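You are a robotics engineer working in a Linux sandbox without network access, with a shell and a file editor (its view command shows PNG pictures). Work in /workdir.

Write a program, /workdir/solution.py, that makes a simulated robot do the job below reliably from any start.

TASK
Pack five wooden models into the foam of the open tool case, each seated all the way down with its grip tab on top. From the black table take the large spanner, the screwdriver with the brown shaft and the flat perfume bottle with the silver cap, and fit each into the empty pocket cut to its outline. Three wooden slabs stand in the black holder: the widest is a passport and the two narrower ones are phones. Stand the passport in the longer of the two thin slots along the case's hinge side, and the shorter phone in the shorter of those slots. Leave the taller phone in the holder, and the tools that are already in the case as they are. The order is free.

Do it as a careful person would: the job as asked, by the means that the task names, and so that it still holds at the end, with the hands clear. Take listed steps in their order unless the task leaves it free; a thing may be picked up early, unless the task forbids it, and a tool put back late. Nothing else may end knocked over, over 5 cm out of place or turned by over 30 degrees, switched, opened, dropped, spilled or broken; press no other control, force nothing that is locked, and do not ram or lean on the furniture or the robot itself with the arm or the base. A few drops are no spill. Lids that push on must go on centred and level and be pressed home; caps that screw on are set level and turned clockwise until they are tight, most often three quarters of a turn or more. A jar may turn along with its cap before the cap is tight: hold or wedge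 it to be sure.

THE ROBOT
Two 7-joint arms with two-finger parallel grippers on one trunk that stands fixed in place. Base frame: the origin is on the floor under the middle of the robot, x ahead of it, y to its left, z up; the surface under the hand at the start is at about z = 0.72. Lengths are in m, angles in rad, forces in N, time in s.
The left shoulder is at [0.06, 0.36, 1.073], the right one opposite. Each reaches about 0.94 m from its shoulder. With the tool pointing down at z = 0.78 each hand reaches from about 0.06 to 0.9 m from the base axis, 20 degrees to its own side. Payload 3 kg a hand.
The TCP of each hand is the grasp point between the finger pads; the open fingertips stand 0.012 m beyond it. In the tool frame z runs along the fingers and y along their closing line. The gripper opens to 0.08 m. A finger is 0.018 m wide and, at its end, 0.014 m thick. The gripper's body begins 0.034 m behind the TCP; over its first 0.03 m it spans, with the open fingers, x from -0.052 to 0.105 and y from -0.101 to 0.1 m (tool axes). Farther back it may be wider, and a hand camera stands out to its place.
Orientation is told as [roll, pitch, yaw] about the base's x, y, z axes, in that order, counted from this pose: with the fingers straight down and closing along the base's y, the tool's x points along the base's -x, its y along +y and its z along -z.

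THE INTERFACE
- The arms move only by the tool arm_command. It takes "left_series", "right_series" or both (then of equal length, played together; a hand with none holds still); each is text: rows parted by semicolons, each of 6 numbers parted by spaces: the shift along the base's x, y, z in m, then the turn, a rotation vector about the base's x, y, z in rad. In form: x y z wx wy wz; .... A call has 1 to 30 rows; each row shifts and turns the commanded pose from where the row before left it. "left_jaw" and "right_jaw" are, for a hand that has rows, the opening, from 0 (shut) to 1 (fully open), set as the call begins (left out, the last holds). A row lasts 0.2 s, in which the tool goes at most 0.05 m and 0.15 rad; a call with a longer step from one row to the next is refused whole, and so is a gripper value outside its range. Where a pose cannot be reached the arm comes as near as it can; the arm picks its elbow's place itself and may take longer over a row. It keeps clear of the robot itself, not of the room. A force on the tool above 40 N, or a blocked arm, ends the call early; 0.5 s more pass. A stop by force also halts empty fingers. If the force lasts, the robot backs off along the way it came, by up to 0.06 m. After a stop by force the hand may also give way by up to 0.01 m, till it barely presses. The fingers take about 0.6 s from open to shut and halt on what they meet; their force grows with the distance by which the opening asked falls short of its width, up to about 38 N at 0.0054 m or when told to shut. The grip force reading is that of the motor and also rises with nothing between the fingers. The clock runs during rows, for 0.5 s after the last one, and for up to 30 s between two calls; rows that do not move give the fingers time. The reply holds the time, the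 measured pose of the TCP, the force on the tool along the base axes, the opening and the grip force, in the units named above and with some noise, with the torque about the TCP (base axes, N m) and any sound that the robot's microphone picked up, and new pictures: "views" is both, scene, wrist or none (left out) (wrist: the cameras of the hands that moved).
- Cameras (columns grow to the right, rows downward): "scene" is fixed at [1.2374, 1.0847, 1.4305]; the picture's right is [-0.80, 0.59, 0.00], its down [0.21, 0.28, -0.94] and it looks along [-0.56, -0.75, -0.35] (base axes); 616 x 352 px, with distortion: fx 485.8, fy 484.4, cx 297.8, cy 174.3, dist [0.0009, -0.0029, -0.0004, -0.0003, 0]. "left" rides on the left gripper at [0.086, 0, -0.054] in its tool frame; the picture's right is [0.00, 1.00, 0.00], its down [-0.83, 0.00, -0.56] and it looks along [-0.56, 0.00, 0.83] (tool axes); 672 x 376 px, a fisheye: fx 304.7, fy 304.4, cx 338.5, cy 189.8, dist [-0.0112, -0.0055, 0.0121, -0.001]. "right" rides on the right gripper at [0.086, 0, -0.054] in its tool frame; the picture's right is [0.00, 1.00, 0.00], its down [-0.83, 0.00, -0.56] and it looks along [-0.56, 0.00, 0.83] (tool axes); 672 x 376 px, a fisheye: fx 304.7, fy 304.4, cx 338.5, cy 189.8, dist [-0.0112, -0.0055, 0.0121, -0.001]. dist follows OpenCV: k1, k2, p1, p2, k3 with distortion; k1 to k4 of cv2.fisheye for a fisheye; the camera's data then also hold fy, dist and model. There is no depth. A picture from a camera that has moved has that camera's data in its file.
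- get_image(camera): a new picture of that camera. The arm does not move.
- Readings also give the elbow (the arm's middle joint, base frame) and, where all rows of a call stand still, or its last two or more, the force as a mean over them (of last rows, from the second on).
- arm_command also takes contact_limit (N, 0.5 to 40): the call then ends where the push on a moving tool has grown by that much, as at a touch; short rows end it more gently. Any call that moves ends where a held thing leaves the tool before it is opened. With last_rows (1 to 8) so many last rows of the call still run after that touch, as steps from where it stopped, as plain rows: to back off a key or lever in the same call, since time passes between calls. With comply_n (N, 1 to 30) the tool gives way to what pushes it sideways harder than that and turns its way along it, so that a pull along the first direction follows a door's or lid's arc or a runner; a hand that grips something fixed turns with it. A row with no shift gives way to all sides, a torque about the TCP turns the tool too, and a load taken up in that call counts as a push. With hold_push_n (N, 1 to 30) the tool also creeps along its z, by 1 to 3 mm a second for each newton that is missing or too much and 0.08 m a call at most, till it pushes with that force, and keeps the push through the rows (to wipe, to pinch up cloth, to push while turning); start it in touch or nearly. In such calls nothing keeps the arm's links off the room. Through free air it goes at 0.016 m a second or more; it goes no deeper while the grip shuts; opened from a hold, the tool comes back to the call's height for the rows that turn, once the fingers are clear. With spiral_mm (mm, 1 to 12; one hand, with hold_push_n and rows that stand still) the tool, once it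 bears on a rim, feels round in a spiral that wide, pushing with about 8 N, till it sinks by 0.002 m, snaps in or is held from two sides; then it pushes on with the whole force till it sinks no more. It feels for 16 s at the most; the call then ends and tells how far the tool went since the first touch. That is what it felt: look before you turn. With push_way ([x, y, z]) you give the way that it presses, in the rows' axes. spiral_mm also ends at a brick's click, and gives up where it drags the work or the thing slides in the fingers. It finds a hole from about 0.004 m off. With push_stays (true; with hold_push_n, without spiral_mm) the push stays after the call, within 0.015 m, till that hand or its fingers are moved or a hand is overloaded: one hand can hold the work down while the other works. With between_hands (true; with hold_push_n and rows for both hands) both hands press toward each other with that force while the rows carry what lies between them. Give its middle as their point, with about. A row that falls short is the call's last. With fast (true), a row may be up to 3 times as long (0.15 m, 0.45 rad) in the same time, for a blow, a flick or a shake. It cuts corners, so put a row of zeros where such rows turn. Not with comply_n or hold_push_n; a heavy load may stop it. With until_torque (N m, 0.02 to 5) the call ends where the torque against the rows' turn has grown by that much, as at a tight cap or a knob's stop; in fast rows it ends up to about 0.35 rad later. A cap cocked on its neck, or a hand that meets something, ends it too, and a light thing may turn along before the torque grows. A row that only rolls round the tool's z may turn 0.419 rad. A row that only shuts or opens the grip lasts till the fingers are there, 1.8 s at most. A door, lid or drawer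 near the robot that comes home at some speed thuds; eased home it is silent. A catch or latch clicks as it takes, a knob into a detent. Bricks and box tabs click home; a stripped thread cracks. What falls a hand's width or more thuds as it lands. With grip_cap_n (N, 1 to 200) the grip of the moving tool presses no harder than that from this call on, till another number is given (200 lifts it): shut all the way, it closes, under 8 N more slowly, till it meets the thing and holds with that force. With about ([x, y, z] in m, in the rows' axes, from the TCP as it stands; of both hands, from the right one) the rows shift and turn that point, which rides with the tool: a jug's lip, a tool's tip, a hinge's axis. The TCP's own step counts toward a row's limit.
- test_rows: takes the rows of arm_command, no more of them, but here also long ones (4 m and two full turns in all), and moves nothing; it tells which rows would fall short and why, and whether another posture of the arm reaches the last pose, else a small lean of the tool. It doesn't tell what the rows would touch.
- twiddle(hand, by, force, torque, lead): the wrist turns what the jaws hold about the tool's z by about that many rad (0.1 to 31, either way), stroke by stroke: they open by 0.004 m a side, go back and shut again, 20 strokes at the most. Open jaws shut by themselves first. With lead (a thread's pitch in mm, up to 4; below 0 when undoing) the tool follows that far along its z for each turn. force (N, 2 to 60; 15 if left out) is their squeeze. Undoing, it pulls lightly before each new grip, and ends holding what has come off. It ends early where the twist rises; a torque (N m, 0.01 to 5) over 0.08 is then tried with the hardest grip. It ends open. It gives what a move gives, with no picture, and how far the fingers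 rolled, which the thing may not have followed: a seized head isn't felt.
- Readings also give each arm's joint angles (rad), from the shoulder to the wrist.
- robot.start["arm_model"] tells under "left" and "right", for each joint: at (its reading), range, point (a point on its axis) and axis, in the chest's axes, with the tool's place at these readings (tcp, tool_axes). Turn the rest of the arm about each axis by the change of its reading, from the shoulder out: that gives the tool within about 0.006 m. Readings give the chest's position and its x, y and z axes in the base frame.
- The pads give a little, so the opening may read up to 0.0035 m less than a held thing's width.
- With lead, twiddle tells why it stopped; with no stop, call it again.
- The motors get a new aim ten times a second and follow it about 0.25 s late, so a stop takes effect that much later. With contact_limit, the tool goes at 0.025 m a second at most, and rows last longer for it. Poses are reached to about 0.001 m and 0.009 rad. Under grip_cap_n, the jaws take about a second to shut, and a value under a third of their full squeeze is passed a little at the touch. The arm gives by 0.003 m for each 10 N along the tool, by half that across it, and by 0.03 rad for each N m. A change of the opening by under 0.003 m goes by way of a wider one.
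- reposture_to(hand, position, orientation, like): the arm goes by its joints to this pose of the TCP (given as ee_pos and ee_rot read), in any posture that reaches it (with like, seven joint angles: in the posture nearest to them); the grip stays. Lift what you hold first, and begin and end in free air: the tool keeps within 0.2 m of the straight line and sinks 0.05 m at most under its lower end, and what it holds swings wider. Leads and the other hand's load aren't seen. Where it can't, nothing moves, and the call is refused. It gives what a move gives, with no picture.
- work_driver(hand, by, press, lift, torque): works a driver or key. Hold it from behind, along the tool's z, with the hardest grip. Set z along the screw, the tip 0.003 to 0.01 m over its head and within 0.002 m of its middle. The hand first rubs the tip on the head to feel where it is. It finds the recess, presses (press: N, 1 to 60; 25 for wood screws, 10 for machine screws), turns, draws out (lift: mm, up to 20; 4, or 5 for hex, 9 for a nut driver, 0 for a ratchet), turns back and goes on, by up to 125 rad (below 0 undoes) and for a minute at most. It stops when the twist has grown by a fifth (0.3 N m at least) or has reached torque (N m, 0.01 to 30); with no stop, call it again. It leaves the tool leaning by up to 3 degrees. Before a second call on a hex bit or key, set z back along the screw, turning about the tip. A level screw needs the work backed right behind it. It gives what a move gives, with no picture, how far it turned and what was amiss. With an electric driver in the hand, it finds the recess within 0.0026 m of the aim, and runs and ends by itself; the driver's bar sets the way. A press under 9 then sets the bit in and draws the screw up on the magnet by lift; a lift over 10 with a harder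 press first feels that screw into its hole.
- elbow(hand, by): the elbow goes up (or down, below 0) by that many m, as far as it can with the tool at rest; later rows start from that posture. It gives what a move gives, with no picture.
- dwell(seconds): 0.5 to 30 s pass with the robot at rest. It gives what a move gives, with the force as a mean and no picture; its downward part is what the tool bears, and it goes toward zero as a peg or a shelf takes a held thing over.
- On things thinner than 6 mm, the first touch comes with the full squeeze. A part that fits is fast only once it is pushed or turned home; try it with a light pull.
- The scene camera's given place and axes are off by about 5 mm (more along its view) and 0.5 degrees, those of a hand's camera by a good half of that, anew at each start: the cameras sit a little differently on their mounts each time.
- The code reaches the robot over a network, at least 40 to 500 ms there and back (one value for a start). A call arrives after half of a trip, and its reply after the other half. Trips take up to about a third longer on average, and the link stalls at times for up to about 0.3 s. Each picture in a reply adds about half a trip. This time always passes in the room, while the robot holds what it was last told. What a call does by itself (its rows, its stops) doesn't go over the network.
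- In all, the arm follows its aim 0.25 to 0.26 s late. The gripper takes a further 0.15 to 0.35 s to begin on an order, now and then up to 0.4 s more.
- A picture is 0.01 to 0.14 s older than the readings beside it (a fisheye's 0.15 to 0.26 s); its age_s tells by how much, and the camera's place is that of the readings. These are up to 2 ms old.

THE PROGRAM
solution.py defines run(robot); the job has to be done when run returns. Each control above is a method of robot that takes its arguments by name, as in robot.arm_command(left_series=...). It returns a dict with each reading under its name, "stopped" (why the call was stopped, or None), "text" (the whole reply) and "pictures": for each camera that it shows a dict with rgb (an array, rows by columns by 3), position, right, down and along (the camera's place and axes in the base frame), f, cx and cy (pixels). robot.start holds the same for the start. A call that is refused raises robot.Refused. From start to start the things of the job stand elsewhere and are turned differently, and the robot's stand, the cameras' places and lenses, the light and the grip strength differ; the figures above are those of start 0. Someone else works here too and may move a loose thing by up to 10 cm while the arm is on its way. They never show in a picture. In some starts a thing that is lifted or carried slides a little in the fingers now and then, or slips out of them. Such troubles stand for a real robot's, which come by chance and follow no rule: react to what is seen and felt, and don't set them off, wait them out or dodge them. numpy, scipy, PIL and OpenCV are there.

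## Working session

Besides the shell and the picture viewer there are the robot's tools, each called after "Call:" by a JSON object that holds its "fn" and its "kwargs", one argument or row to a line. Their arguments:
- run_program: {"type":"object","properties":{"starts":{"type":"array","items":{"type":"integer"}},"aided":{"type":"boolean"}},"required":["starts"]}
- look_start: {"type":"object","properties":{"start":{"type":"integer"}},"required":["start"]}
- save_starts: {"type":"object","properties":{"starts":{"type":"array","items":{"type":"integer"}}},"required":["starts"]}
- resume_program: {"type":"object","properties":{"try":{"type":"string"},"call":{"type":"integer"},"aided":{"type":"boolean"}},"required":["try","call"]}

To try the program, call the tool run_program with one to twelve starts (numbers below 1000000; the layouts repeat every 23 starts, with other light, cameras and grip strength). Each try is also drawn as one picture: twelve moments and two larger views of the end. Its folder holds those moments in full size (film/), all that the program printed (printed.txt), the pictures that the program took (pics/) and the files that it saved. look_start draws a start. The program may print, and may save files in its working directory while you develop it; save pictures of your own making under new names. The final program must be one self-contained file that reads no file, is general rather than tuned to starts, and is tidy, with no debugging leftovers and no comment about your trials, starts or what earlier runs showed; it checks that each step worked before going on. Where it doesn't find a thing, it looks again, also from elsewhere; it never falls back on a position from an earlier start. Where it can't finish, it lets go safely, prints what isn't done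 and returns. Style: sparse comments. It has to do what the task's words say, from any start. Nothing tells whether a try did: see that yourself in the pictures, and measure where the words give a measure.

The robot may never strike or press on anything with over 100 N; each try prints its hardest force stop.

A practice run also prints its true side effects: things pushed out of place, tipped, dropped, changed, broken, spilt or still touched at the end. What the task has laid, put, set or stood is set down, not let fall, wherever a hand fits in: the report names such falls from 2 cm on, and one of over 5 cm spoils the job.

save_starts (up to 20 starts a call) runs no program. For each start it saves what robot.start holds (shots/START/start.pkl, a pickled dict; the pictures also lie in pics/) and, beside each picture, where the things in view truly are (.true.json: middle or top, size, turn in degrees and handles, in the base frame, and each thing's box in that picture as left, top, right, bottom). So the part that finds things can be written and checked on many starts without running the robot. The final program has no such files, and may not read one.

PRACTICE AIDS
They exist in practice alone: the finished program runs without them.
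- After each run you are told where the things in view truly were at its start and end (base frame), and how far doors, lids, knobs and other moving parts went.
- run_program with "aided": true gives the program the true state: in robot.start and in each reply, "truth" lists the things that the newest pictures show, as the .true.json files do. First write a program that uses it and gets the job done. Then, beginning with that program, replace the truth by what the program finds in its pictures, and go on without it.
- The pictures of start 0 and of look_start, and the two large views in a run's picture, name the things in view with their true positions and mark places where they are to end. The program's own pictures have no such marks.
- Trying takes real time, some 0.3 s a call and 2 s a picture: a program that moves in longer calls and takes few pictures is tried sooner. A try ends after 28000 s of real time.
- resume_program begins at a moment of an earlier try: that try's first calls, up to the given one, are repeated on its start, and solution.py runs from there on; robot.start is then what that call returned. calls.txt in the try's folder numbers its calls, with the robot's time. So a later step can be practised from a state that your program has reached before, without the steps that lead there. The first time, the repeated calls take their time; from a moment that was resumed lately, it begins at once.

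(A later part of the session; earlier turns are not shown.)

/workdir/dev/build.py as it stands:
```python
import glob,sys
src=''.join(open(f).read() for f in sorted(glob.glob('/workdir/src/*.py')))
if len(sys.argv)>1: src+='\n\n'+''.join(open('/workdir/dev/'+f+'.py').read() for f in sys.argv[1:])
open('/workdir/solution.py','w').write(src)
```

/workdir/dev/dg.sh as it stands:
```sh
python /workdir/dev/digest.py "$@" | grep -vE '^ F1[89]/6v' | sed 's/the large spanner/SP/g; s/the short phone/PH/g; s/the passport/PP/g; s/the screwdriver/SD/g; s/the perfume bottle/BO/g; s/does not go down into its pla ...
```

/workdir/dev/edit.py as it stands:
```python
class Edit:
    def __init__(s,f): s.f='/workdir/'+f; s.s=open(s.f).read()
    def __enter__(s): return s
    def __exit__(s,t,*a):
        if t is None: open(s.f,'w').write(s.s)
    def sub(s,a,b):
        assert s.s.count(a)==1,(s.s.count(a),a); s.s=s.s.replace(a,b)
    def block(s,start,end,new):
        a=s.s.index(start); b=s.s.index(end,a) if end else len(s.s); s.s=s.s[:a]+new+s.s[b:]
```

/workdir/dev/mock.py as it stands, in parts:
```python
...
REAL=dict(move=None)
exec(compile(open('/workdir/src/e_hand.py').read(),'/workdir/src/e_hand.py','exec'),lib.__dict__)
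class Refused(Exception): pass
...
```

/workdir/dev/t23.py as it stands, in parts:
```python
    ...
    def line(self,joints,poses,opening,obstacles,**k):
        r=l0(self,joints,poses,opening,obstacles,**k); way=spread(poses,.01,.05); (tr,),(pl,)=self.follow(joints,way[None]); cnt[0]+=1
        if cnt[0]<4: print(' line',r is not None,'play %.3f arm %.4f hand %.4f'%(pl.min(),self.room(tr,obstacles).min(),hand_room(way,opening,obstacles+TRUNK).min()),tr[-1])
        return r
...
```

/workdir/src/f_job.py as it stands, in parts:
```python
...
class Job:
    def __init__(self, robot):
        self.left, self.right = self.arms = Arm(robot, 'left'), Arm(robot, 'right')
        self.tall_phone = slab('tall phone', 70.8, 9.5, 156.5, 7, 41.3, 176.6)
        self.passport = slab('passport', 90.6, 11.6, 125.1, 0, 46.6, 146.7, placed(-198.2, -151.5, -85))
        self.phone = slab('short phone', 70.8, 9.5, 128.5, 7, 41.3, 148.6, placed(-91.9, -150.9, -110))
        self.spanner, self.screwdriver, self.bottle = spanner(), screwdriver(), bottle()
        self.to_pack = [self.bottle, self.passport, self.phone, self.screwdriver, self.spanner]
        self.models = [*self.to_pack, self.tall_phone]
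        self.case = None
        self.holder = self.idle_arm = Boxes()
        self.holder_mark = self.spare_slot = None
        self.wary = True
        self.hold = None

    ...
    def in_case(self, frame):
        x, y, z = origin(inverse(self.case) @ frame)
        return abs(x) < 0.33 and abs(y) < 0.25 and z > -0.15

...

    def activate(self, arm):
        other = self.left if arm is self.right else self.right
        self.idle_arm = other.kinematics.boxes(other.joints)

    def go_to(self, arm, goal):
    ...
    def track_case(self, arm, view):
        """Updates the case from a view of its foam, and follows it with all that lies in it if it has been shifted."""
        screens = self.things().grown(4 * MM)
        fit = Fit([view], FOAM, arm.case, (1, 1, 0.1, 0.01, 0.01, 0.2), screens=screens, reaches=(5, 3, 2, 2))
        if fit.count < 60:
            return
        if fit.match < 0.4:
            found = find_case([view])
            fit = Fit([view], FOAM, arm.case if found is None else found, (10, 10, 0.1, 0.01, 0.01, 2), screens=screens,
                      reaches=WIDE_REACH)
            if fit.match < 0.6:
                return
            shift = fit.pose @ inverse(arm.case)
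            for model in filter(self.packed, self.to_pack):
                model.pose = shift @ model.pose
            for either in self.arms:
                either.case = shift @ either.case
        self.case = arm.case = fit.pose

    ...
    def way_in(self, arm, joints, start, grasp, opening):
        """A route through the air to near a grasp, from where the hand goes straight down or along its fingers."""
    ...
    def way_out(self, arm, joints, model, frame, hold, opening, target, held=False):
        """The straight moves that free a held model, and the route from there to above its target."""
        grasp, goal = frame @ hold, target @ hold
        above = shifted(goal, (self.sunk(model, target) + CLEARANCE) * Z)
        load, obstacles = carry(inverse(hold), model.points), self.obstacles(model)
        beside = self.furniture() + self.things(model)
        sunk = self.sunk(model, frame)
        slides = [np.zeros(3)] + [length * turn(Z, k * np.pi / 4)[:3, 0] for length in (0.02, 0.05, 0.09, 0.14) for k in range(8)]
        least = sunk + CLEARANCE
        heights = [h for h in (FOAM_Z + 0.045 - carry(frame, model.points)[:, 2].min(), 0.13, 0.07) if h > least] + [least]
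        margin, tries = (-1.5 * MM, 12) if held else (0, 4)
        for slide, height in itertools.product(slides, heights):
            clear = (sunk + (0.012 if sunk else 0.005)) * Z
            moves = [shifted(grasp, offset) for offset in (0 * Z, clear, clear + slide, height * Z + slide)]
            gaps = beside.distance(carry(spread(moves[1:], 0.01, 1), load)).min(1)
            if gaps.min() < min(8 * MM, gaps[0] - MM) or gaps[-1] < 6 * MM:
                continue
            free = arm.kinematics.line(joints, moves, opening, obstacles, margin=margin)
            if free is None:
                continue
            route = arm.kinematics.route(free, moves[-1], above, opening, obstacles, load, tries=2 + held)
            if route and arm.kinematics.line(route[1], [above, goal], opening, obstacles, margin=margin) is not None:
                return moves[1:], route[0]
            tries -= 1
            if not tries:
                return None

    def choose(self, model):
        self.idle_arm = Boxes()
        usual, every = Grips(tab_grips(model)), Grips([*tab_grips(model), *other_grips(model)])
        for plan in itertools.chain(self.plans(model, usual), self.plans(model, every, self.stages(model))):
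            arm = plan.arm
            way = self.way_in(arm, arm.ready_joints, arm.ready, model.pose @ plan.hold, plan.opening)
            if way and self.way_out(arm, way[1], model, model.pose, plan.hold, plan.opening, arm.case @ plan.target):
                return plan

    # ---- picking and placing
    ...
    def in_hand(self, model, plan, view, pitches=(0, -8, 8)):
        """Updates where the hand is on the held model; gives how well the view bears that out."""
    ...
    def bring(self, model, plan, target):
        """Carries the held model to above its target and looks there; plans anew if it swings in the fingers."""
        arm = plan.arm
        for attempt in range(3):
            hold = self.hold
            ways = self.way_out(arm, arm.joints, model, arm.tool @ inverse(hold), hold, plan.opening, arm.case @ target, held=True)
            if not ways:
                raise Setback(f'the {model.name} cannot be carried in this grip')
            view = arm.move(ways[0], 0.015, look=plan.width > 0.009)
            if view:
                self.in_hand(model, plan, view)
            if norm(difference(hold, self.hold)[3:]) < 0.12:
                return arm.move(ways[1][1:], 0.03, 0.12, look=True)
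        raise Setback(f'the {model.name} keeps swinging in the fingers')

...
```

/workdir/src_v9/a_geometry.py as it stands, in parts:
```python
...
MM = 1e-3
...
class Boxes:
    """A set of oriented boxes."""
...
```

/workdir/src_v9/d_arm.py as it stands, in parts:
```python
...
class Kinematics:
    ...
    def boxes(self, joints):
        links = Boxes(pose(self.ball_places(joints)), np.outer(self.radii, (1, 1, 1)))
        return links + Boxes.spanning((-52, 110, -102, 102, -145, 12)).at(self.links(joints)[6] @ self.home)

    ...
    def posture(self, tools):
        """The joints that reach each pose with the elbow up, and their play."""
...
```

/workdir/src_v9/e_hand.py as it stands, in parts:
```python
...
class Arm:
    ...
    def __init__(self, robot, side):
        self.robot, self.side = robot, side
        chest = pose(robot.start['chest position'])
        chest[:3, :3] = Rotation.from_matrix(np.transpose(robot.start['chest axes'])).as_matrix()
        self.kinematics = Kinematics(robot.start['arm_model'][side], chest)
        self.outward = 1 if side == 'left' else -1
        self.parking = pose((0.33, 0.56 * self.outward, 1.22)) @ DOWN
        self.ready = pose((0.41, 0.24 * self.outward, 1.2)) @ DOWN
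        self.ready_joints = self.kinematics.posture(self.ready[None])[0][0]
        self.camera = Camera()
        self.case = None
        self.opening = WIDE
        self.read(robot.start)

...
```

```bash
cd /workdir && cat > /tmp/e1.py <<'EOF'
import sys; sys.path.insert(0,'/workdir/dev')
from edit import Edit
with Edit('src/f_job.py') as e:
    e.sub("""            if fit.match < 0.6:
                return
            shift""","""            if fit.match < 0.65 or fit.count < 150:
                return
            shift""")
    e.sub("""                self.in_hand(model, plan, view)
                self.track_case(arm, view)
""","""                self.in_hand(model, plan, view)
                if self.in_case(arm.case @ target):
                    self.track_case(arm, view)
""")
    e.sub("""        self.idle_arm = Boxes()
        usual, every""","""        self.idle_arm = Boxes()
        usual, every""")
    e.sub("""            arm = plan.arm
            way = self.way_in(arm, arm.ready_joints, arm.ready, model.pose @ plan.hold, plan.opening)
            if way and self.way_out(arm, way[1], model, model.pose, plan.hold, plan.opening, arm.case @ plan.target):
                return plan
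""","""            arm, other = plan.arm, self.other(plan.arm)
            self.idle_arm = other.kinematics.boxes(other.parking_joints)
            way = self.way_in(arm, arm.ready_joints, arm.ready, model.pose @ plan.hold, plan.opening)
            way = way and self.way_out(arm, way[1], model, model.pose, plan.hold, plan.opening, arm.case @ plan.target)
            self.idle_arm = Boxes()
            if way:
                return plan
""")
    e.sub("""    def activate(self, arm):
        other = self.left if arm is self.right else self.right
""","""    def other(self, arm):
        return self.left if arm is self.right else self.right

    def activate(self, arm):
        other = self.other(arm)
""")
    e.sub("""        other = self.left if arm is self.right else self.right
        self.go_to(other, other.parking)""","""        self.go_to(self.other(arm), self.other(arm).parking)""")
    e.sub("margin, tries = (-1.5 * MM, 12) if held else (0, 4)","margin, play, tries = (-1.5 * MM, 0.02, 12) if held else (0, 0.1, 4)")
    e.sub("free = arm.kinematics.line(joints, moves, opening, obstacles, margin=margin)","free = arm.kinematics.line(joints, moves, opening, obstacles, play / 2, margin)")
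    e.sub("opening, obstacles, load, tries=2 + held)","opening, obstacles, load, play, tries=2 + held)")
    e.sub("[above, goal], opening, obstacles, margin=margin) is not None","[above, goal], opening, obstacles, play / 2, margin) is not None")
with Edit('src/e_hand.py') as e:
    e.sub("self.ready_joints = self.kinematics.posture(self.ready[None])[0][0]","self.parking_joints, self.ready_joints = self.kinematics.posture(np.array([self.parking, self.ready]))[0]")
EOF
python /tmp/e1.py && export OMP_NUM_THREADS=1 && (for l in 3 4 5 6 7 8; do python dev/mock.py $l 2>&1 | cut -c1-130; done > /tmp/m1.txt &
for l in 10 15 16 17 19 22; do python dev/mock.py $l 2>&1 | cut -c1-130; done > /tmp/m2.txt; wait); sleep 5; grep -hE "END|SETB|NONE|COLL|LIMIT|HITS|Error|spanner|wdriver" /tmp/m1.txt /tmp/m2.txt
```

```text
PLAN ewdriver right w7 yaw 0 tilt 30 at [-59.   0.  -3.] -> seat t222 cpu2
PLAN  spanner left w7 yaw 0 tilt -10 at [-1.  0. -5.] -> seat t264 cpu2
END [3] [np.True_, np.True_, np.True_, np.True_, np.True_] calls 108 clock 308 slips 0 hits 0 cpu 32
PLAN ewdriver right w7 yaw 0 tilt 10 at [-62.   0.  -4.] -> seat t216 cpu1
PLAN  spanner right w56 yaw 90 tilt -10 at [-0. -1. -5.] -> seat t254 cpu4
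END [4] [np.True_, np.True_, np.True_, np.True_, np.True_] calls 102 clock 294 slips 0 hits 0 cpu 38
PLAN ewdriver right w7 yaw 0 tilt 30 at [-59.   0.  -3.] -> seat t220 cpu2
PLAN  spanner right w7 yaw 0 tilt -5 at [-0.  0. -5.] -> seat t258 cpu2
END [5] [np.True_, np.True_, np.True_, np.True_, np.True_] calls 102 clock 296 slips 0 hits 0 cpu 37
PLAN ewdriver left w7 yaw 0 tilt 25 at [-60.   0.  -3.] -> seat t220 cpu2
PLAN  spanner right w7 yaw 180 tilt 5 at [-0.  0. -5.] -> seat t266 cpu2
END [6] [np.True_, np.True_, np.True_, np.True_, np.True_] calls 107 clock 316 slips 0 hits 0 cpu 41
PLAN ewdriver left w7 yaw 0 tilt 35 at [-58.   0.  -3.] -> seat t217 cpu2
PLAN  spanner right w7 yaw 0 tilt -5 at [-0.  0. -5.] -> seat t258 cpu2
END [7] [np.True_, np.True_, np.True_, np.True_, np.True_] calls 107 clock 304 slips 0 hits 0 cpu 43
PLAN ewdriver right w7 yaw 0 tilt 10 at [-62.   0.  -4.] -> seat t212 cpu2
PLAN  spanner right w7 yaw 180 tilt 10 at [-1.  0. -5.] -> seat t251 cpu2
END [8] [np.True_, np.True_, np.True_, np.True_, np.True_] calls 100 clock 293 slips 0 hits 0 cpu 33
PLAN ewdriver right w7 yaw 0 tilt 25 at [-60.   0.  -3.] -> seat t218 cpu3
PLAN  spanner right w56 yaw 270 tilt -5 at [ 0.  0. -5.] -> seat t259 cpu2
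END [10] [np.True_, np.True_, np.True_, np.True_, np.True_] calls 105 clock 304 slips 0 hits 0 cpu 63
PLAN ewdriver left w7 yaw 0 tilt 35 at [-58.   0.  -3.] -> seat t208 cpu1
PLAN  spanner left w7 yaw 180 tilt 30 at [-3.  0. -3.] -> seat t253 cpu2
END [15] [np.True_, np.True_, np.True_, np.True_, np.True_] calls 105 clock 302 slips 0 hits 0 cpu 37
PLAN ewdriver left w7 yaw 0 tilt 25 at [-60.   0.  -3.] -> seat t216 cpu2
PLAN  spanner right w7 yaw 0 tilt -0 at [-0.  0. -6.] -> seat t256 cpu4
END [16] [np.True_, np.True_, np.True_, np.True_, np.True_] calls 106 clock 300 slips 0 hits 0 cpu 41
PLAN ewdriver left w7 yaw 0 tilt 25 at [-60.   0.  -3.] -> seat t215 cpu1
PLAN  spanner right w7 yaw 0 tilt -0 at [-0.  0. -6.] -> seat t256 cpu2
END [17] [np.True_, np.True_, np.True_, np.True_, np.True_] calls 106 clock 302 slips 0 hits 0 cpu 32
PLAN ewdriver left w7 yaw 0 tilt 10 at [-62.   0.  -4.] -> seat t221 cpu2
PLAN  spanner left w7 yaw 0 tilt -10 at [-1.  0. -5.] -> seat t265 cpu2
END [19] [np.True_, np.True_, np.True_, np.True_, np.True_] calls 108 clock 308 slips 0 hits 0 cpu 36
PLAN ewdriver left w7 yaw 0 tilt 30 at [-59.   0.  -3.] -> seat t221 cpu1
PLAN  spanner right w56 yaw 270 tilt -0 at [ 0.  0. -6.] -> seat t263 cpu2
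END [22] [np.True_, np.True_, np.True_, np.True_, np.True_] calls 108 clock 309 slips 0 hits 0 cpu 33
```

```bash
cd /workdir && python dev/build.py aid && python -c "import solution"
```

```text
(no output)
```

Call:
{"fn": "run_program", "kwargs": {
  "starts": [26,27,28,29,30,31,33,38,39,40,42,45],
  "aided": true
}}

```text
start 26: the program ran to its end; ended at 373 s after 128 calls; force stops 0; side effects: none; picture: runs/011_start26/film.png
truly, at the start (base frame, m): large wooden spanner middle [0.432, 0.201, 0.738], turned -77.0 degrees; large spanner pocket top [0.738, -0.018, 0.912], turned 1.0 degrees; wooden screwdriver middle [0.296, 0.23, 0.746], turned -84.0 degrees; screwdriver pocket top [0.726, 0.055, 0.898], turned 180.0 degrees; wooden passport middle [0.358, -0.112, 0.817], turned -90.0 degrees; passport pocket top [0.664, -0.229, 0.843], turned 0.0 degrees; small wooden phone middle [0.358, -0.256, 0.818], turned -90.0 degrees; wooden perfume bottle middle [0.299, 0.059, 0.744], turned -73.0 degrees; perfume pocket top [0.657, -0.158, 0.904], turned -90.0 degrees; near stay link middle [0.542, -0.316, 1.077], turned to -0.0 degrees (shut 0.0, open 178.0); near stay arm middle [0.538, -0.194, 0.982], turned to -0.0 degrees (shut -4.0, open 175.0); large wooden phone middle [0.386, -0.256, 0.832], turned -90.0 degrees; near case latch middle [0.683, 0.176, 0.888], turned to 176.0 degrees (shut 0.0, open 176.0); slotted holder middle [0.37, -0.18, 0.759], turned -90.0 degrees
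truly, at the end (base frame, m): large wooden spanner middle [0.738, -0.018, 0.931], turned 1.0 degrees; large spanner pocket top [0.738, -0.018, 0.912], turned 1.0 degrees; wooden screwdriver middle [0.727, 0.055, 0.925], turned 180.0 degrees; screwdriver pocket top [0.726, 0.055, 0.898], turned -180.0 degrees; wooden passport middle [0.664, -0.227, 0.917], turned 0.0 degrees; small wooden phone middle [0.771, -0.228, 0.893], turned 0.0 degrees; wooden perfume bottle middle [0.658, -0.152, 0.928], turned 91.0 degrees; perfume pocket top [0.657, -0.158, 0.904], turned -90.0 degrees; near stay link middle [0.542, -0.316, 1.077], turned to -0.0 degrees (shut 0.0, open 178.0)
truly, parts that move: near stay link turns from 0 (shut) to 178 (open) degrees: -0 at the start, -0 to -0 on the way, -0 at the end; near stay arm turns from -4 (shut) to 175 (open) degrees: -0 at the start, -0 to -0 on the way, -0 at the end; near case latch turns from 0 (shut) to 176 (open) degrees: 176 at the start, 176 to 176 on the way, 176 at the end; tool case lid turns from 0 (shut) to 94 (open) degrees: 93.9 at the start, 93.9 to 93.9 on the way, 93.9 at the end; far case latch turns from 0 (shut) to 176 (open) degrees: 176 at the start, 176 to 176 on the way, 176 at the end
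calls 128 pictures 49 cpu 64 clock 373.4 wall 635 per call/s/pic [1.06 0.72 2.18]

start 27: the program ran to its end; ended at 372 s after 130 calls; force stops 0; side effects: none; picture: runs/011_start27/film.png
truly, at the start (base frame, m): large wooden spanner middle [0.469, -0.088, 0.738], turned -93.0 degrees; large spanner pocket top [0.738, -0.118, 0.912], turned 1.0 degrees; wooden screwdriver middle [0.303, 0.278, 0.746], turned 165.0 degrees; screwdriver pocket top [0.726, -0.045, 0.898], turned 180.0 degrees; wooden passport middle [0.358, -0.212, 0.817], turned -90.0 degrees; passport pocket top [0.664, -0.329, 0.843], turned 0.0 degrees; small wooden phone middle [0.358, -0.356, 0.818], turned -90.0 degrees; phone pocket top [0.771, -0.328, 0.818], turned 0.0 degrees; wooden perfume bottle middle [0.299, -0.041, 0.744], turned -73.0 degrees; perfume pocket top [0.657, -0.258, 0.904], turned -90.0 degrees; near stay link middle [0.542, -0.416, 1.077], turned to -0.0 degrees (shut 0.0, open 178.0); near stay arm middle [0.538, -0.294, 0.982], turned to -0.0 degrees (shut -4.0, open 175.0); large wooden phone middle [0.386, -0.356, 0.832], turned -90.0 degrees; near case latch middle [0.683, 0.076, 0.888], turned to 176.0 degrees (shut 0.0, open 176.0); slotted holder middle [0.37, -0.28, 0.759], turned -90.0 degrees
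truly, at the end (base frame, m): large wooden spanner middle [0.737, -0.118, 0.931], turned 0.0 degrees; large spanner pocket top [0.738, -0.118, 0.912], turned 1.0 degrees; wooden screwdriver middle [0.728, -0.045, 0.925], turned 180.0 degrees; screwdriver pocket top [0.726, -0.045, 0.898], turned -180.0 degrees; wooden passport middle [0.664, -0.329, 0.917], turned 0.0 degrees; small wooden phone middle [0.77, -0.328, 0.893], turned 0.0 degrees; wooden perfume bottle middle [0.656, -0.254, 0.928], turned 92.0 degrees; perfume pocket top [0.657, -0.258, 0.904], turned -90.0 degrees; near stay link middle [0.542, -0.416, 1.077], turned to -0.0 degrees (shut 0.0, open 178.0); near stay arm middle [0.538, -0.294, 0.982], turned to -0.0 degrees (shut -4.0, open 175.0); large wooden phone middle [0.386, -0.356, 0.832], turned -90.0 degrees
truly, parts that move: near stay link turns from 0 (shut) to 178 (open) degrees: -0 at the start, -0 to -0 on the way, -0 at the end; near stay arm turns from -4 (shut) to 175 (open) degrees: -0 at the start, -0 to -0 on the way, -0 at the end; near case latch turns from 0 (shut) to 176 (open) degrees: 176 at the start, 176 to 176 on the way, 176 at the end; tool case lid turns from 0 (shut) to 94 (open) degrees: 93.9 at the start, 93.9 to 93.9 on the way, 93.9 at the end
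calls 130 pictures 50 cpu 65 clock 372.4 wall 621 per call/s/pic [0.67 0.83 2.18]

start 28: the program ran to its end; ended at 380 s after 128 calls; force stops 0; side effects: none; picture: runs/011_start28/film.png
truly, at the start (base frame, m): large wooden spanner middle [0.434, 0.134, 0.738], turned 13.0 degrees; large spanner pocket top [0.788, -0.068, 0.912], turned 1.0 degrees; wooden screwdriver middle [0.353, 0.34, 0.746], turned 154.0 degrees; screwdriver pocket top [0.776, 0.005, 0.898], turned 180.0 degrees; wooden passport middle [0.408, -0.162, 0.817], turned -90.0 degrees; small wooden phone middle [0.408, -0.306, 0.818], turned -90.0 degrees; wooden perfume bottle middle [0.349, 0.009, 0.744], turned -73.0 degrees; perfume pocket top [0.707, -0.208, 0.904], turned -90.0 degrees; near stay link middle [0.592, -0.366, 1.077], turned to -0.0 degrees (shut 0.0, open 178.0); near stay arm middle [0.588, -0.244, 0.982], turned to -0.0 degrees (shut -4.0, open 175.0); near case latch middle [0.733, 0.126, 0.888], turned to 176.0 degrees (shut 0.0, open 176.0); large wooden phone middle [0.436, -0.306, 0.832], turned -90.0 degrees; slotted holder middle [0.42, -0.23, 0.759], turned -90.0 degrees
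truly, at the end (base frame, m): large wooden spanner middle [0.788, -0.068, 0.931], turned 1.0 degrees; large spanner pocket top [0.788, -0.068, 0.912], turned 1.0 degrees; wooden screwdriver middle [0.775, 0.006, 0.925], turned 180.0 degrees; screwdriver pocket top [0.776, 0.005, 0.898], turned 180.0 degrees; wooden passport middle [0.714, -0.278, 0.917], turned 0.0 degrees; small wooden phone middle [0.82, -0.277, 0.893], turned 0.0 degrees; wooden perfume bottle middle [0.705, -0.203, 0.928], turned 91.0 degrees; perfume pocket top [0.707, -0.208, 0.904], turned -90.0 degrees; near stay link middle [0.592, -0.366, 1.077], turned to -0.0 degrees (shut 0.0, open 178.0)
truly, parts that move: near stay link turns from 0 (shut) to 178 (open) degrees: -0 at the start, -0 to -0 on the way, -0 at the end; near stay arm turns from -4 (shut) to 175 (open) degrees: -0 at the start, -0 to -0 on the way, -0 at the end; near case latch turns from 0 (shut) to 176 (open) degrees: 176 at the start, 176 to 176 on the way, 176 at the end; tool case lid turns from 0 (shut) to 94 (open) degrees: 93.9 at the start, 93.9 to 93.9 on the way, 93.9 at the end; far stay arm turns from -4 (shut) to 175 (open) degrees: -0 at the start, -0 to -0 on the way, -0 at the end
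calls 128 pictures 49 cpu 67 clock 379.8 wall 626 per call/s/pic [0.95 0.69 1.99]

start 29: the program ran to its end; ended at 392 s after 125 calls; force stops 0; side effects: none; picture: runs/011_start29/film.png
truly, at the start (base frame, m): large wooden spanner middle [0.303, 0.245, 0.738], turned -81.0 degrees; large spanner pocket top [0.788, -0.068, 0.912], turned 1.0 degrees; wooden screwdriver middle [0.498, 0.485, 0.746], turned 179.0 degrees; screwdriver pocket top [0.776, 0.005, 0.898], turned 180.0 degrees; wooden passport middle [0.408, -0.162, 0.817], turned -90.0 degrees; small wooden phone middle [0.408, -0.306, 0.818], turned -90.0 degrees; wooden perfume bottle middle [0.349, 0.009, 0.744], turned -73.0 degrees; perfume pocket top [0.707, -0.208, 0.904], turned -90.0 degrees; near stay arm middle [0.588, -0.244, 0.982], turned to -0.0 degrees (shut -4.0, open 175.0); near stay link middle [0.592, -0.366, 1.077], turned to -0.0 degrees (shut 0.0, open 178.0); large wooden phone middle [0.436, -0.306, 0.832], turned -90.0 degrees; near case latch middle [0.733, 0.126, 0.888], turned to 176.0 degrees (shut 0.0, open 176.0); slotted holder middle [0.42, -0.23, 0.759], turned -90.0 degrees
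truly, at the end (base frame, m): large wooden spanner middle [0.788, -0.069, 0.931], turned 0.0 degrees; large spanner pocket top [0.788, -0.068, 0.912], turned 1.0 degrees; wooden screwdriver middle [0.776, 0.006, 0.925], turned 180.0 degrees; screwdriver pocket top [0.776, 0.005, 0.898], turned -180.0 degrees; wooden passport middle [0.714, -0.278, 0.917], turned 0.0 degrees; small wooden phone middle [0.819, -0.278, 0.893], turned 0.0 degrees; wooden perfume bottle middle [0.706, -0.203, 0.928], turned 91.0 degrees; perfume pocket top [0.707, -0.208, 0.904], turned -90.0 degrees; near stay link middle [0.592, -0.366, 1.077], turned to -0.0 degrees (shut 0.0, open 178.0)
truly, parts that move: near stay arm turns from -4 (shut) to 175 (open) degrees: -0 at the start, -0 to -0 on the way, -0 at the end; near stay link turns from 0 (shut) to 178 (open) degrees: -0 at the start, -0 to -0 on the way, -0 at the end; near case latch turns from 0 (shut) to 176 (open) degrees: 176 at the start, 176 to 176 on the way, 176 at the end; tool case lid turns from 0 (shut) to 94 (open) degrees: 93.9 at the start, 93.9 to 93.9 on the way, 93.9 at the end
calls 125 pictures 49 cpu 68 clock 392.2 wall 634 per call/s/pic [0.84 0.72 2.12]

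start 30: the program ran to its end; ended at 626 s after 205 calls; force stops 0; side effects: none; picture: runs/011_start30/film.png
truly, at the start (base frame, m): large wooden spanner middle [0.446, 0.196, 0.738], turned 120.0 degrees; large spanner pocket top [0.788, -0.118, 0.912], turned 1.0 degrees; wooden screwdriver middle [0.504, 0.444, 0.746], turned 25.0 degrees; screwdriver pocket top [0.776, -0.045, 0.898], turned 180.0 degrees; wooden passport middle [0.408, -0.212, 0.817], turned -90.0 degrees; small wooden phone middle [0.408, -0.356, 0.818], turned -90.0 degrees; wooden perfume bottle middle [0.349, -0.041, 0.744], turned -73.0 degrees; perfume pocket top [0.707, -0.258, 0.904], turned -90.0 degrees; near stay arm middle [0.588, -0.294, 0.982], turned to -0.0 degrees (shut -4.0, open 175.0); near stay link middle [0.592, -0.416, 1.077], turned to -0.0 degrees (shut 0.0, open 178.0); large wooden phone middle [0.436, -0.356, 0.832], turned -90.0 degrees; slotted holder middle [0.42, -0.28, 0.759], turned -90.0 degrees; near case latch middle [0.733, 0.076, 0.888], turned to 176.0 degrees (shut 0.0, open 176.0); perfume bottle cap middle [0.348, -0.078, 0.732], turned 71.0 degrees
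truly, at the end (base frame, m): large wooden spanner middle [0.789, -0.118, 0.931], turned 1.0 degrees; large spanner pocket top [0.788, -0.118, 0.912], turned 1.0 degrees; wooden screwdriver middle [0.776, -0.046, 0.925], turned -180.0 degrees; screwdriver pocket top [0.776, -0.045, 0.898], turned -180.0 degrees; wooden passport middle [0.715, -0.328, 0.917], turned 0.0 degrees; small wooden phone middle [0.82, -0.327, 0.893], turned 0.0 degrees; wooden perfume bottle middle [0.706, -0.253, 0.928], turned 91.0 degrees; perfume pocket top [0.707, -0.258, 0.904], turned -90.0 degrees; near stay link middle [0.592, -0.416, 1.077], turned to -0.0 degrees (shut 0.0, open 178.0); near stay arm middle [0.588, -0.294, 0.982], turned to -0.0 degrees (shut -4.0, open 175.0)
truly, parts that move: near stay arm turns from -4 (shut) to 175 (open) degrees: -0 at the start, -0 to -0 on the way, -0 at the end; near stay link turns from 0 (shut) to 178 (open) degrees: -0 at the start, -0 to -0 on the way, -0 at the end; near case latch turns from 0 (shut) to 176 (open) degrees: 176 at the start, 176 to 176 on the way, 176 at the end; tool case lid turns from 0 (shut) to 94 (open) degrees: 93.9 at the start, 93.9 to 93.9 on the way, 93.9 at the end
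calls 205 pictures 70 cpu 183 clock 625.5 wall 986 per call/s/pic [0.87 0.62 2.06]

start 31: the program ran to its end; ended at 400 s after 130 calls; force stops 0; side effects: none; picture: runs/011_start31/film.png
truly, at the start (base frame, m): large wooden spanner middle [0.442, 0.117, 0.738], turned -70.0 degrees; large spanner pocket top [0.738, -0.118, 0.912], turned 1.0 degrees; wooden screwdriver middle [0.315, 0.314, 0.746], turned -166.0 degrees; screwdriver pocket top [0.726, -0.045, 0.898], turned 180.0 degrees; wooden passport middle [0.358, -0.212, 0.817], turned -90.0 degrees; passport pocket top [0.664, -0.329, 0.843], turned 0.0 degrees; small wooden phone middle [0.358, -0.356, 0.818], turned -90.0 degrees; phone pocket top [0.771, -0.328, 0.818], turned 0.0 degrees; wooden perfume bottle middle [0.299, -0.041, 0.744], turned -73.0 degrees; perfume pocket top [0.657, -0.258, 0.904], turned -90.0 degrees; near stay arm middle [0.538, -0.294, 0.982], turned to -0.0 degrees (shut -4.0, open 175.0); near stay link middle [0.542, -0.416, 1.077], turned to -0.0 degrees (shut 0.0, open 178.0); near case latch middle [0.683, 0.076, 0.888], turned to 176.0 degrees (shut 0.0, open 176.0); large wooden phone middle [0.386, -0.356, 0.832], turned -90.0 degrees; slotted holder middle [0.37, -0.28, 0.759], turned -90.0 degrees
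truly, at the end (base frame, m): large wooden spanner middle [0.738, -0.118, 0.931], turned 1.0 degrees; large spanner pocket top [0.738, -0.118, 0.912], turned 1.0 degrees; wooden screwdriver middle [0.727, -0.046, 0.925], turned 180.0 degrees; screwdriver pocket top [0.726, -0.045, 0.898], turned -180.0 degrees; wooden passport middle [0.665, -0.328, 0.917], turned 180.0 degrees; small wooden phone middle [0.77, -0.328, 0.893], turned 0.0 degrees; wooden perfume bottle middle [0.657, -0.254, 0.928], turned 91.0 degrees; perfume pocket top [0.657, -0.258, 0.904], turned -90.0 degrees; near stay link middle [0.542, -0.416, 1.077], turned to -0.0 degrees (shut 0.0, open 178.0); near stay arm middle [0.538, -0.294, 0.982], turned to -0.0 degrees (shut -4.0, open 175.0); large wooden phone middle [0.386, -0.356, 0.832], turned -90.0 degrees
truly, parts that move: near stay arm turns from -4 (shut) to 175 (open) degrees: -0 at the start, -0 to -0 on the way, -0 at the end; near stay link turns from 0 (shut) to 178 (open) degrees: -0 at the start, -0 to -0 on the way, -0 at the end; near case latch turns from 0 (shut) to 176 (open) degrees: 176 at the start, 176 to 176 on the way, 176 at the end; tool case lid turns from 0 (shut) to 94 (open) degrees: 93.9 at the start, 93.9 to 93.9 on the way, 93.9 at the end; far case latch turns from 0 (shut) to 176 (open) degrees: 176 at the start, 176 to 176 on the way, 176 at the end
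calls 130 pictures 52 cpu 67 clock 399.6 wall 658 per call/s/pic [0.77 0.74 2.38]

start 33: the program ran to its end; ended at 411 s after 128 calls; force stops 0; side effects: none; picture: runs/011_start33/film.png
truly, at the start (base frame, m): large wooden spanner middle [0.496, 0.025, 0.738], turned 112.0 degrees; large spanner pocket top [0.788, -0.118, 0.912], turned 1.0 degrees; wooden screwdriver middle [0.371, 0.292, 0.746], turned -13.0 degrees; screwdriver pocket top [0.776, -0.045, 0.898], turned 180.0 degrees; wooden passport middle [0.408, -0.212, 0.817], turned -90.0 degrees; small wooden phone middle [0.408, -0.356, 0.818], turned -90.0 degrees; wooden perfume bottle middle [0.349, -0.041, 0.744], turned -73.0 degrees; perfume pocket top [0.707, -0.258, 0.904], turned -90.0 degrees; near stay link middle [0.592, -0.416, 1.077], turned to -0.0 degrees (shut 0.0, open 178.0); near stay arm middle [0.588, -0.294, 0.982], turned to -0.0 degrees (shut -4.0, open 175.0); near case latch middle [0.733, 0.076, 0.888], turned to 176.0 degrees (shut 0.0, open 176.0); large wooden phone middle [0.436, -0.356, 0.832], turned -90.0 degrees; slotted holder middle [0.42, -0.28, 0.759], turned -90.0 degrees
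truly, at the end (base frame, m): large wooden spanner middle [0.789, -0.118, 0.931], turned 1.0 degrees; large spanner pocket top [0.788, -0.118, 0.912], turned 1.0 degrees; wooden screwdriver middle [0.776, -0.044, 0.925], turned 180.0 degrees; screwdriver pocket top [0.776, -0.045, 0.898], turned 180.0 degrees; wooden passport middle [0.714, -0.33, 0.917], turned 0.0 degrees; small wooden phone middle [0.82, -0.328, 0.893], turned 0.0 degrees; wooden perfume bottle middle [0.707, -0.254, 0.928], turned 91.0 degrees; perfume pocket top [0.707, -0.258, 0.904], turned -90.0 degrees; near stay link middle [0.592, -0.416, 1.077], turned to -0.0 degrees (shut 0.0, open 178.0); near stay arm middle [0.588, -0.294, 0.982], turned to -0.0 degrees (shut -4.0, open 175.0)
truly, parts that move: near stay link turns from 0 (shut) to 178 (open) degrees: -0 at the start, -0 to -0 on the way, -0 at the end; near stay arm turns from -4 (shut) to 175 (open) degrees: -0 at the start, -0 to -0 on the way, -0 at the end; near case latch turns from 0 (shut) to 176 (open) degrees: 176 at the start, 176 to 176 on the way, 176 at the end; tool case lid turns from 0 (shut) to 94 (open) degrees: 93.9 at the start, 93.9 to 93.9 on the way, 93.9 at the end; far stay arm turns from -4 (shut) to 175 (open) degrees: -0 at the start, -0 to -0 on the way, -0 at the end
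calls 128 pictures 50 cpu 106 clock 410.8 wall 702 per call/s/pic [0.92 0.71 2.16]

start 38: the program ran to its end; ended at 365 s after 128 calls; force stops 0; side effects: none; picture: runs/011_start38/film.png
truly, at the start (base frame, m): large wooden spanner middle [0.383, 0.259, 0.738], turned 79.0 degrees; large spanner pocket top [0.838, -0.018, 0.912], turned 1.0 degrees; wooden screwdriver middle [0.556, 0.293, 0.746], turned 45.0 degrees; screwdriver pocket top [0.826, 0.055, 0.898], turned 180.0 degrees; wooden passport middle [0.458, -0.113, 0.817], turned -90.0 degrees; small wooden phone middle [0.458, -0.256, 0.818], turned -90.0 degrees; wooden perfume bottle middle [0.399, 0.058, 0.744], turned -73.0 degrees; perfume pocket top [0.756, -0.158, 0.904], turned -90.0 degrees; near stay link middle [0.642, -0.316, 1.077], turned to -0.0 degrees (shut 0.0, open 178.0); near stay arm middle [0.638, -0.194, 0.982], turned to -0.0 degrees (shut -4.0, open 175.0); near case latch middle [0.783, 0.176, 0.888], turned to 176.0 degrees (shut 0.0, open 176.0); large wooden phone middle [0.486, -0.256, 0.832], turned -90.0 degrees; slotted holder middle [0.47, -0.18, 0.759], turned -90.0 degrees; tool case lid middle [0.963, -0.429, 1.197], turned to 93.9 degrees (shut 0.0, open 94.0)
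truly, at the end (base frame, m): large wooden spanner middle [0.838, -0.019, 0.931], turned 1.0 degrees; large spanner pocket top [0.838, -0.018, 0.912], turned 1.0 degrees; wooden screwdriver middle [0.826, 0.054, 0.925], turned -180.0 degrees; screwdriver pocket top [0.826, 0.055, 0.898], turned 180.0 degrees; wooden passport middle [0.764, -0.228, 0.917], turned 0.0 degrees; small wooden phone middle [0.87, -0.229, 0.893], turned 0.0 degrees; wooden perfume bottle middle [0.757, -0.154, 0.928], turned 91.0 degrees; perfume pocket top [0.756, -0.158, 0.904], turned -90.0 degrees; near stay link middle [0.642, -0.316, 1.077], turned to -0.0 degrees (shut 0.0, open 178.0)
truly, parts that move: near stay link turns from 0 (shut) to 178 (open) degrees: -0 at the start, -0 to -0 on the way, -0 at the end; near stay arm turns from -4 (shut) to 175 (open) degrees: -0 at the start, -0 to -0 on the way, -0 at the end; near case latch turns from 0 (shut) to 176 (open) degrees: 176 at the start, 176 to 176 on the way, 176 at the end; tool case lid turns from 0 (shut) to 94 (open) degrees: 93.9 at the start, 93.9 to 93.9 on the way, 93.9 at the end; far case latch turns from 0 (shut) to 176 (open) degrees: 176 at the start, 176 to 176 on the way, 176 at the end
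calls 128 pictures 49 cpu 56 clock 365.4 wall 600 per call/s/pic [0.91 0.75 2.04]

start 39: the program ran to its end; ended at 412 s after 138 calls; force stops 0; side effects: none; picture: runs/011_start39/film.png
truly, at the start (base frame, m): large wooden spanner middle [0.398, 0.014, 0.738], turned 91.0 degrees; large spanner pocket top [0.738, -0.118, 0.912], turned 1.0 degrees; wooden screwdriver middle [0.453, 0.343, 0.746], turned 16.0 degrees; screwdriver pocket top [0.726, -0.045, 0.898], turned 180.0 degrees; wooden passport middle [0.358, -0.212, 0.817], turned -90.0 degrees; passport pocket top [0.664, -0.329, 0.843], turned 0.0 degrees; small wooden phone middle [0.358, -0.356, 0.818], turned -90.0 degrees; phone pocket top [0.771, -0.328, 0.818], turned 0.0 degrees; wooden perfume bottle middle [0.299, -0.041, 0.744], turned -73.0 degrees; perfume pocket top [0.657, -0.258, 0.904], turned -90.0 degrees; near stay link middle [0.542, -0.416, 1.077], turned to -0.0 degrees (shut 0.0, open 178.0); near stay arm middle [0.538, -0.294, 0.982], turned to -0.0 degrees (shut -4.0, open 175.0); large wooden phone middle [0.386, -0.356, 0.832], turned -90.0 degrees; slotted holder middle [0.37, -0.28, 0.759], turned -90.0 degrees
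truly, at the end (base frame, m): large wooden spanner middle [0.738, -0.117, 0.931], turned 1.0 degrees; large spanner pocket top [0.738, -0.118, 0.912], turned 1.0 degrees; wooden screwdriver middle [0.727, -0.046, 0.925], turned -180.0 degrees; screwdriver pocket top [0.726, -0.045, 0.898], turned -180.0 degrees; wooden passport middle [0.665, -0.327, 0.917], turned -180.0 degrees; small wooden phone middle [0.77, -0.327, 0.893], turned 0.0 degrees; wooden perfume bottle middle [0.656, -0.254, 0.928], turned 91.0 degrees; perfume pocket top [0.657, -0.258, 0.904], turned -90.0 degrees; near stay link middle [0.542, -0.416, 1.077], turned to -0.0 degrees (shut 0.0, open 178.0); near stay arm middle [0.538, -0.294, 0.982], turned to -0.0 degrees (shut -4.0, open 175.0); large wooden phone middle [0.386, -0.356, 0.832], turned -90.0 degrees
truly, parts that move: near stay link turns from 0 (shut) to 178 (open) degrees: -0 at the start, -0 to -0 on the way, -0 at the end; near stay arm turns from -4 (shut) to 175 (open) degrees: -0 at the start, -0 to -0 on the way, -0 at the end; tool case lid turns from 0 (shut) to 94 (open) degrees: 93.9 at the start, 93.9 to 93.9 on the way, 93.9 at the end; near case latch turns from 0 (shut) to 176 (open) degrees: 176 at the start, 176 to 176 on the way, 176 at the end; far case latch turns from 0 (shut) to 176 (open) degrees: 176 at the start, 176 to 176 on the way, 176 at the end
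calls 138 pictures 55 cpu 73 clock 411.7 wall 661 per call/s/pic [0.76 0.76 1.89]

start 40: the program ran to its end; ended at 408 s after 135 calls; force stops 0; side effects: none; picture: runs/011_start40/film.png
truly, at the start (base frame, m): large wooden spanner middle [0.273, 0.15, 0.738], turned 82.0 degrees; large spanner pocket top [0.738, -0.118, 0.912], turned 1.0 degrees; wooden screwdriver middle [0.45, 0.341, 0.746], turned 56.0 degrees; screwdriver pocket top [0.726, -0.045, 0.898], turned 180.0 degrees; wooden passport middle [0.358, -0.212, 0.817], turned -90.0 degrees; passport pocket top [0.664, -0.329, 0.843], turned 0.0 degrees; small wooden phone middle [0.358, -0.356, 0.818], turned -90.0 degrees; wooden perfume bottle middle [0.299, -0.041, 0.744], turned -73.0 degrees; perfume pocket top [0.657, -0.258, 0.904], turned -90.0 degrees; near stay link middle [0.542, -0.416, 1.077], turned to -0.0 degrees (shut 0.0, open 178.0); near stay arm middle [0.538, -0.294, 0.982], turned to -0.0 degrees (shut -4.0, open 175.0); near case latch middle [0.683, 0.076, 0.888], turned to 176.0 degrees (shut 0.0, open 176.0); tool case lid middle [0.863, -0.529, 1.197], turned to 93.9 degrees (shut 0.0, open 94.0); large wooden phone middle [0.386, -0.356, 0.832], turned -90.0 degrees; wooden torch middle [0.993, -0.044, 0.921], turned 180.0 degrees; far case latch middle [1.043, 0.076, 0.888], turned to 176.0 degrees (shut 0.0, open 176.0)
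truly, at the end (base frame, m): large wooden spanner middle [0.739, -0.117, 0.931], turned 1.0 degrees; large spanner pocket top [0.738, -0.118, 0.912], turned 1.0 degrees; wooden screwdriver middle [0.726, -0.044, 0.925], turned 180.0 degrees; screwdriver pocket top [0.726, -0.045, 0.898], turned -180.0 degrees; wooden passport middle [0.663, -0.33, 0.917], turned 0.0 degrees; small wooden phone middle [0.771, -0.329, 0.893], turned 0.0 degrees; wooden perfume bottle middle [0.656, -0.254, 0.928], turned 91.0 degrees; perfume pocket top [0.657, -0.258, 0.904], turned -90.0 degrees; near stay link middle [0.542, -0.416, 1.077], turned to -0.0 degrees (shut 0.0, open 178.0); near stay arm middle [0.538, -0.294, 0.982], turned to -0.0 degrees (shut -4.0, open 175.0); large wooden phone middle [0.386, -0.356, 0.832], turned -90.0 degrees
truly, parts that move: near stay link turns from 0 (shut) to 178 (open) degrees: -0 at the start, -0 to -0 on the way, -0 at the end; near stay arm turns from -4 (shut) to 175 (open) degrees: -0 at the start, -0 to -0 on the way, -0 at the end; near case latch turns from 0 (shut) to 176 (open) degrees: 176 at the start, 176 to 176 on the way, 176 at the end; tool case lid turns from 0 (shut) to 94 (open) degrees: 93.9 at the start, 93.9 to 93.9 on the way, 93.9 at the end; far case latch turns from 0 (shut) to 176 (open) degrees: 176 at the start, 176 to 176 on the way, 176 at the end
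calls 135 pictures 52 cpu 75 clock 407.9 wall 666 per call/s/pic [0.98 0.71 1.89]

start 42: the program ran to its end; ended at 394 s after 131 calls; force stops 0; side effects: none; picture: runs/011_start42/film.png
truly, at the start (base frame, m): large wooden spanner middle [0.36, 0.205, 0.738], turned 177.0 degrees; large spanner pocket top [0.738, -0.018, 0.912], turned 1.0 degrees; wooden screwdriver middle [0.478, 0.31, 0.746], turned 14.0 degrees; screwdriver pocket top [0.726, 0.055, 0.898], turned 180.0 degrees; wooden passport middle [0.358, -0.112, 0.817], turned -90.0 degrees; small wooden phone middle [0.358, -0.256, 0.818], turned -90.0 degrees; wooden perfume bottle middle [0.299, 0.059, 0.744], turned -73.0 degrees; perfume pocket top [0.657, -0.158, 0.904], turned -90.0 degrees; near stay link middle [0.542, -0.316, 1.077], turned to -0.0 degrees (shut 0.0, open 178.0); near stay arm middle [0.538, -0.194, 0.982], turned to -0.0 degrees (shut -4.0, open 175.0); near case latch middle [0.683, 0.176, 0.888], turned to 176.0 degrees (shut 0.0, open 176.0); large wooden phone middle [0.386, -0.256, 0.832], turned -90.0 degrees; slotted holder middle [0.37, -0.18, 0.759], turned -90.0 degrees; tool case lid middle [0.863, -0.429, 1.197], turned to 93.9 degrees (shut 0.0, open 94.0)
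truly, at the end (base frame, m): large wooden spanner middle [0.739, -0.018, 0.931], turned 1.0 degrees; large spanner pocket top [0.738, -0.018, 0.912], turned 1.0 degrees; wooden screwdriver middle [0.726, 0.055, 0.925], turned -180.0 degrees; screwdriver pocket top [0.726, 0.055, 0.898], turned -180.0 degrees; wooden passport middle [0.664, -0.227, 0.917], turned 0.0 degrees; small wooden phone middle [0.77, -0.229, 0.893], turned 180.0 degrees; wooden perfume bottle middle [0.657, -0.154, 0.928], turned 91.0 degrees; perfume pocket top [0.657, -0.158, 0.904], turned -90.0 degrees; near stay link middle [0.542, -0.316, 1.077], turned to -0.0 degrees (shut 0.0, open 178.0)
truly, parts that move: near stay link turns from 0 (shut) to 178 (open) degrees: -0 at the start, -0 to -0 on the way, -0 at the end; near stay arm turns from -4 (shut) to 175 (open) degrees: -0 at the start, -0 to -0 on the way, -0 at the end; near case latch turns from 0 (shut) to 176 (open) degrees: 176 at the start, 176 to 176 on the way, 176 at the end; tool case lid turns from 0 (shut) to 94 (open) degrees: 93.9 at the start, 93.9 to 93.9 on the way, 93.9 at the end; far stay link turns from 0 (shut) to 178 (open) degrees: -0 at the start, -0 to -0 on the way, -0 at the end; far stay arm turns from -4 (shut) to 175 (open) degrees: -0 at the start, -0 to -0 on the way, -0 at the end
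calls 131 pictures 49 cpu 63 clock 394.3 wall 652 per call/s/pic [0.79 0.81 1.97]

start 45: the program ran to its end; ended at 369 s after 136 calls; force stops 0; side effects: none; picture: runs/011_start45/film.png
truly, at the start (base frame, m): large wooden spanner middle [0.49, 0.081, 0.738], turned 82.0 degrees; large spanner pocket top [0.788, -0.068, 0.912], turned 1.0 degrees; wooden screwdriver middle [0.406, 0.357, 0.746], turned 56.0 degrees; screwdriver pocket top [0.776, 0.005, 0.898], turned 180.0 degrees; wooden passport middle [0.408, -0.163, 0.817], turned -90.0 degrees; small wooden phone middle [0.408, -0.306, 0.818], turned -90.0 degrees; wooden perfume bottle middle [0.349, 0.008, 0.744], turned -73.0 degrees; perfume pocket top [0.706, -0.208, 0.904], turned -90.0 degrees; near stay link middle [0.591, -0.366, 1.077], turned to -0.0 degrees (shut 0.0, open 178.0); near stay arm middle [0.588, -0.244, 0.982], turned to -0.0 degrees (shut -4.0, open 175.0); near case latch middle [0.733, 0.126, 0.888], turned to 176.0 degrees (shut 0.0, open 176.0); large wooden phone middle [0.436, -0.306, 0.832], turned -90.0 degrees; slotted holder middle [0.42, -0.23, 0.759], turned -90.0 degrees
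truly, at the end (base frame, m): large wooden spanner middle [0.79, -0.069, 0.931], turned 0.0 degrees; large spanner pocket top [0.788, -0.068, 0.912], turned 1.0 degrees; wooden screwdriver middle [0.775, 0.005, 0.925], turned -180.0 degrees; screwdriver pocket top [0.776, 0.005, 0.898], turned 180.0 degrees; wooden passport middle [0.716, -0.28, 0.917], turned 0.0 degrees; small wooden phone middle [0.82, -0.278, 0.893], turned 0.0 degrees; wooden perfume bottle middle [0.707, -0.203, 0.928], turned 92.0 degrees; perfume pocket top [0.706, -0.208, 0.904], turned -90.0 degrees; near stay link middle [0.591, -0.366, 1.077], turned to -0.0 degrees (shut 0.0, open 178.0)
truly, parts that move: near stay link turns from 0 (shut) to 178 (open) degrees: -0 at the start, -0 to -0 on the way, -0 at the end; near stay arm turns from -4 (shut) to 175 (open) degrees: -0 at the start, -0 to -0 on the way, -0 at the end; near case latch turns from 0 (shut) to 176 (open) degrees: 176 at the start, 176 to 176 on the way, 176 at the end; tool case lid turns from 0 (shut) to 94 (open) degrees: 93.9 at the start, 93.9 to 93.9 on the way, 93.9 at the end; far stay arm turns from -4 (shut) to 175 (open) degrees: -0 at the start, -0 to -0 on the way, -0 at the end
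calls 136 pictures 50 cpu 55 clock 368.7 wall 611 per call/s/pic [0.8  0.77 2.06]
```

```bash
cd /workdir && cp -r src src_v11 && N=40 W=200 sh dev/dg.sh 011_start30; for d in runs/011_*; do echo $d $(grep -cE "SETBACK" $d/log.txt) $(grep -E "SETBACK" $d/log.txt | cut -c9-70 | head -3); done; ls runs/011_start30/film
```

```text
== 011_start30 
 P19 bottle r w7 20 t73 !30 stopped in row 9 (right hand): the held thing left the tool; the co
 P31 bottle r w7 20 t115
 P49 ssport r w7 5 t153
 P67 phone l w41 -20 stage t193 cpu42 !77 stopped in row 7 (left hand): the held thing left the tool; the com
 P78 phone l w41 -20 stage t252 cpu44
 P95 phone r w7 10 t320
 P113 driver l w7 35 t367 !125 stopped in row 9 (left hand): the held thing left the tool; the co
 P126 driver l w7 35 t397 !128 SD GONE
 F131/2v@0.72 river 0.85 e7;
 P131 driver l w51 -40 stage t415
 P149 driver r w7 25 t468
 P168 panner r w7 -5 t513 !177 stopped in row 13 (right hand): the held thing left the tool; the 
 P178 panner r w7 -5 t539 !180 SP GONE
 F184/2v@0.72 anner 0.99 ;
 P184 panner r w7 -5 t566
 calls 205 pictures 70 cpu 183 clock 625.5 wall 986
runs/011_start26 0
runs/011_start27 0
runs/011_start28 0
runs/011_start29 0
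runs/011_start30 6 30 stopped in row 9 (right hand): the held thing left the tool 77 stopped in row 7 (left hand): the held thing left the tool; 125 stopped in row 9 (left hand): the held thing left the tool
runs/011_start31 1 62 stopped in row 7 (left hand): the held thing left the tool;
runs/011_start33 0
runs/011_start38 0
runs/011_start39 2 30 stopped in row 2 (right hand): the held thing left the tool 33 the perfume bottle is not where it was
runs/011_start40 1 114 the large spanner is not where it was
runs/011_start42 0
runs/011_start45 0
00_0s.png
01_26s.png
02_45s.png
03_73s.png
04_114s.png
05_137s.png
06_175s.png
07_242s.png
08_346s.png
09_431s.png
10_510s.png
11_626s.png
```

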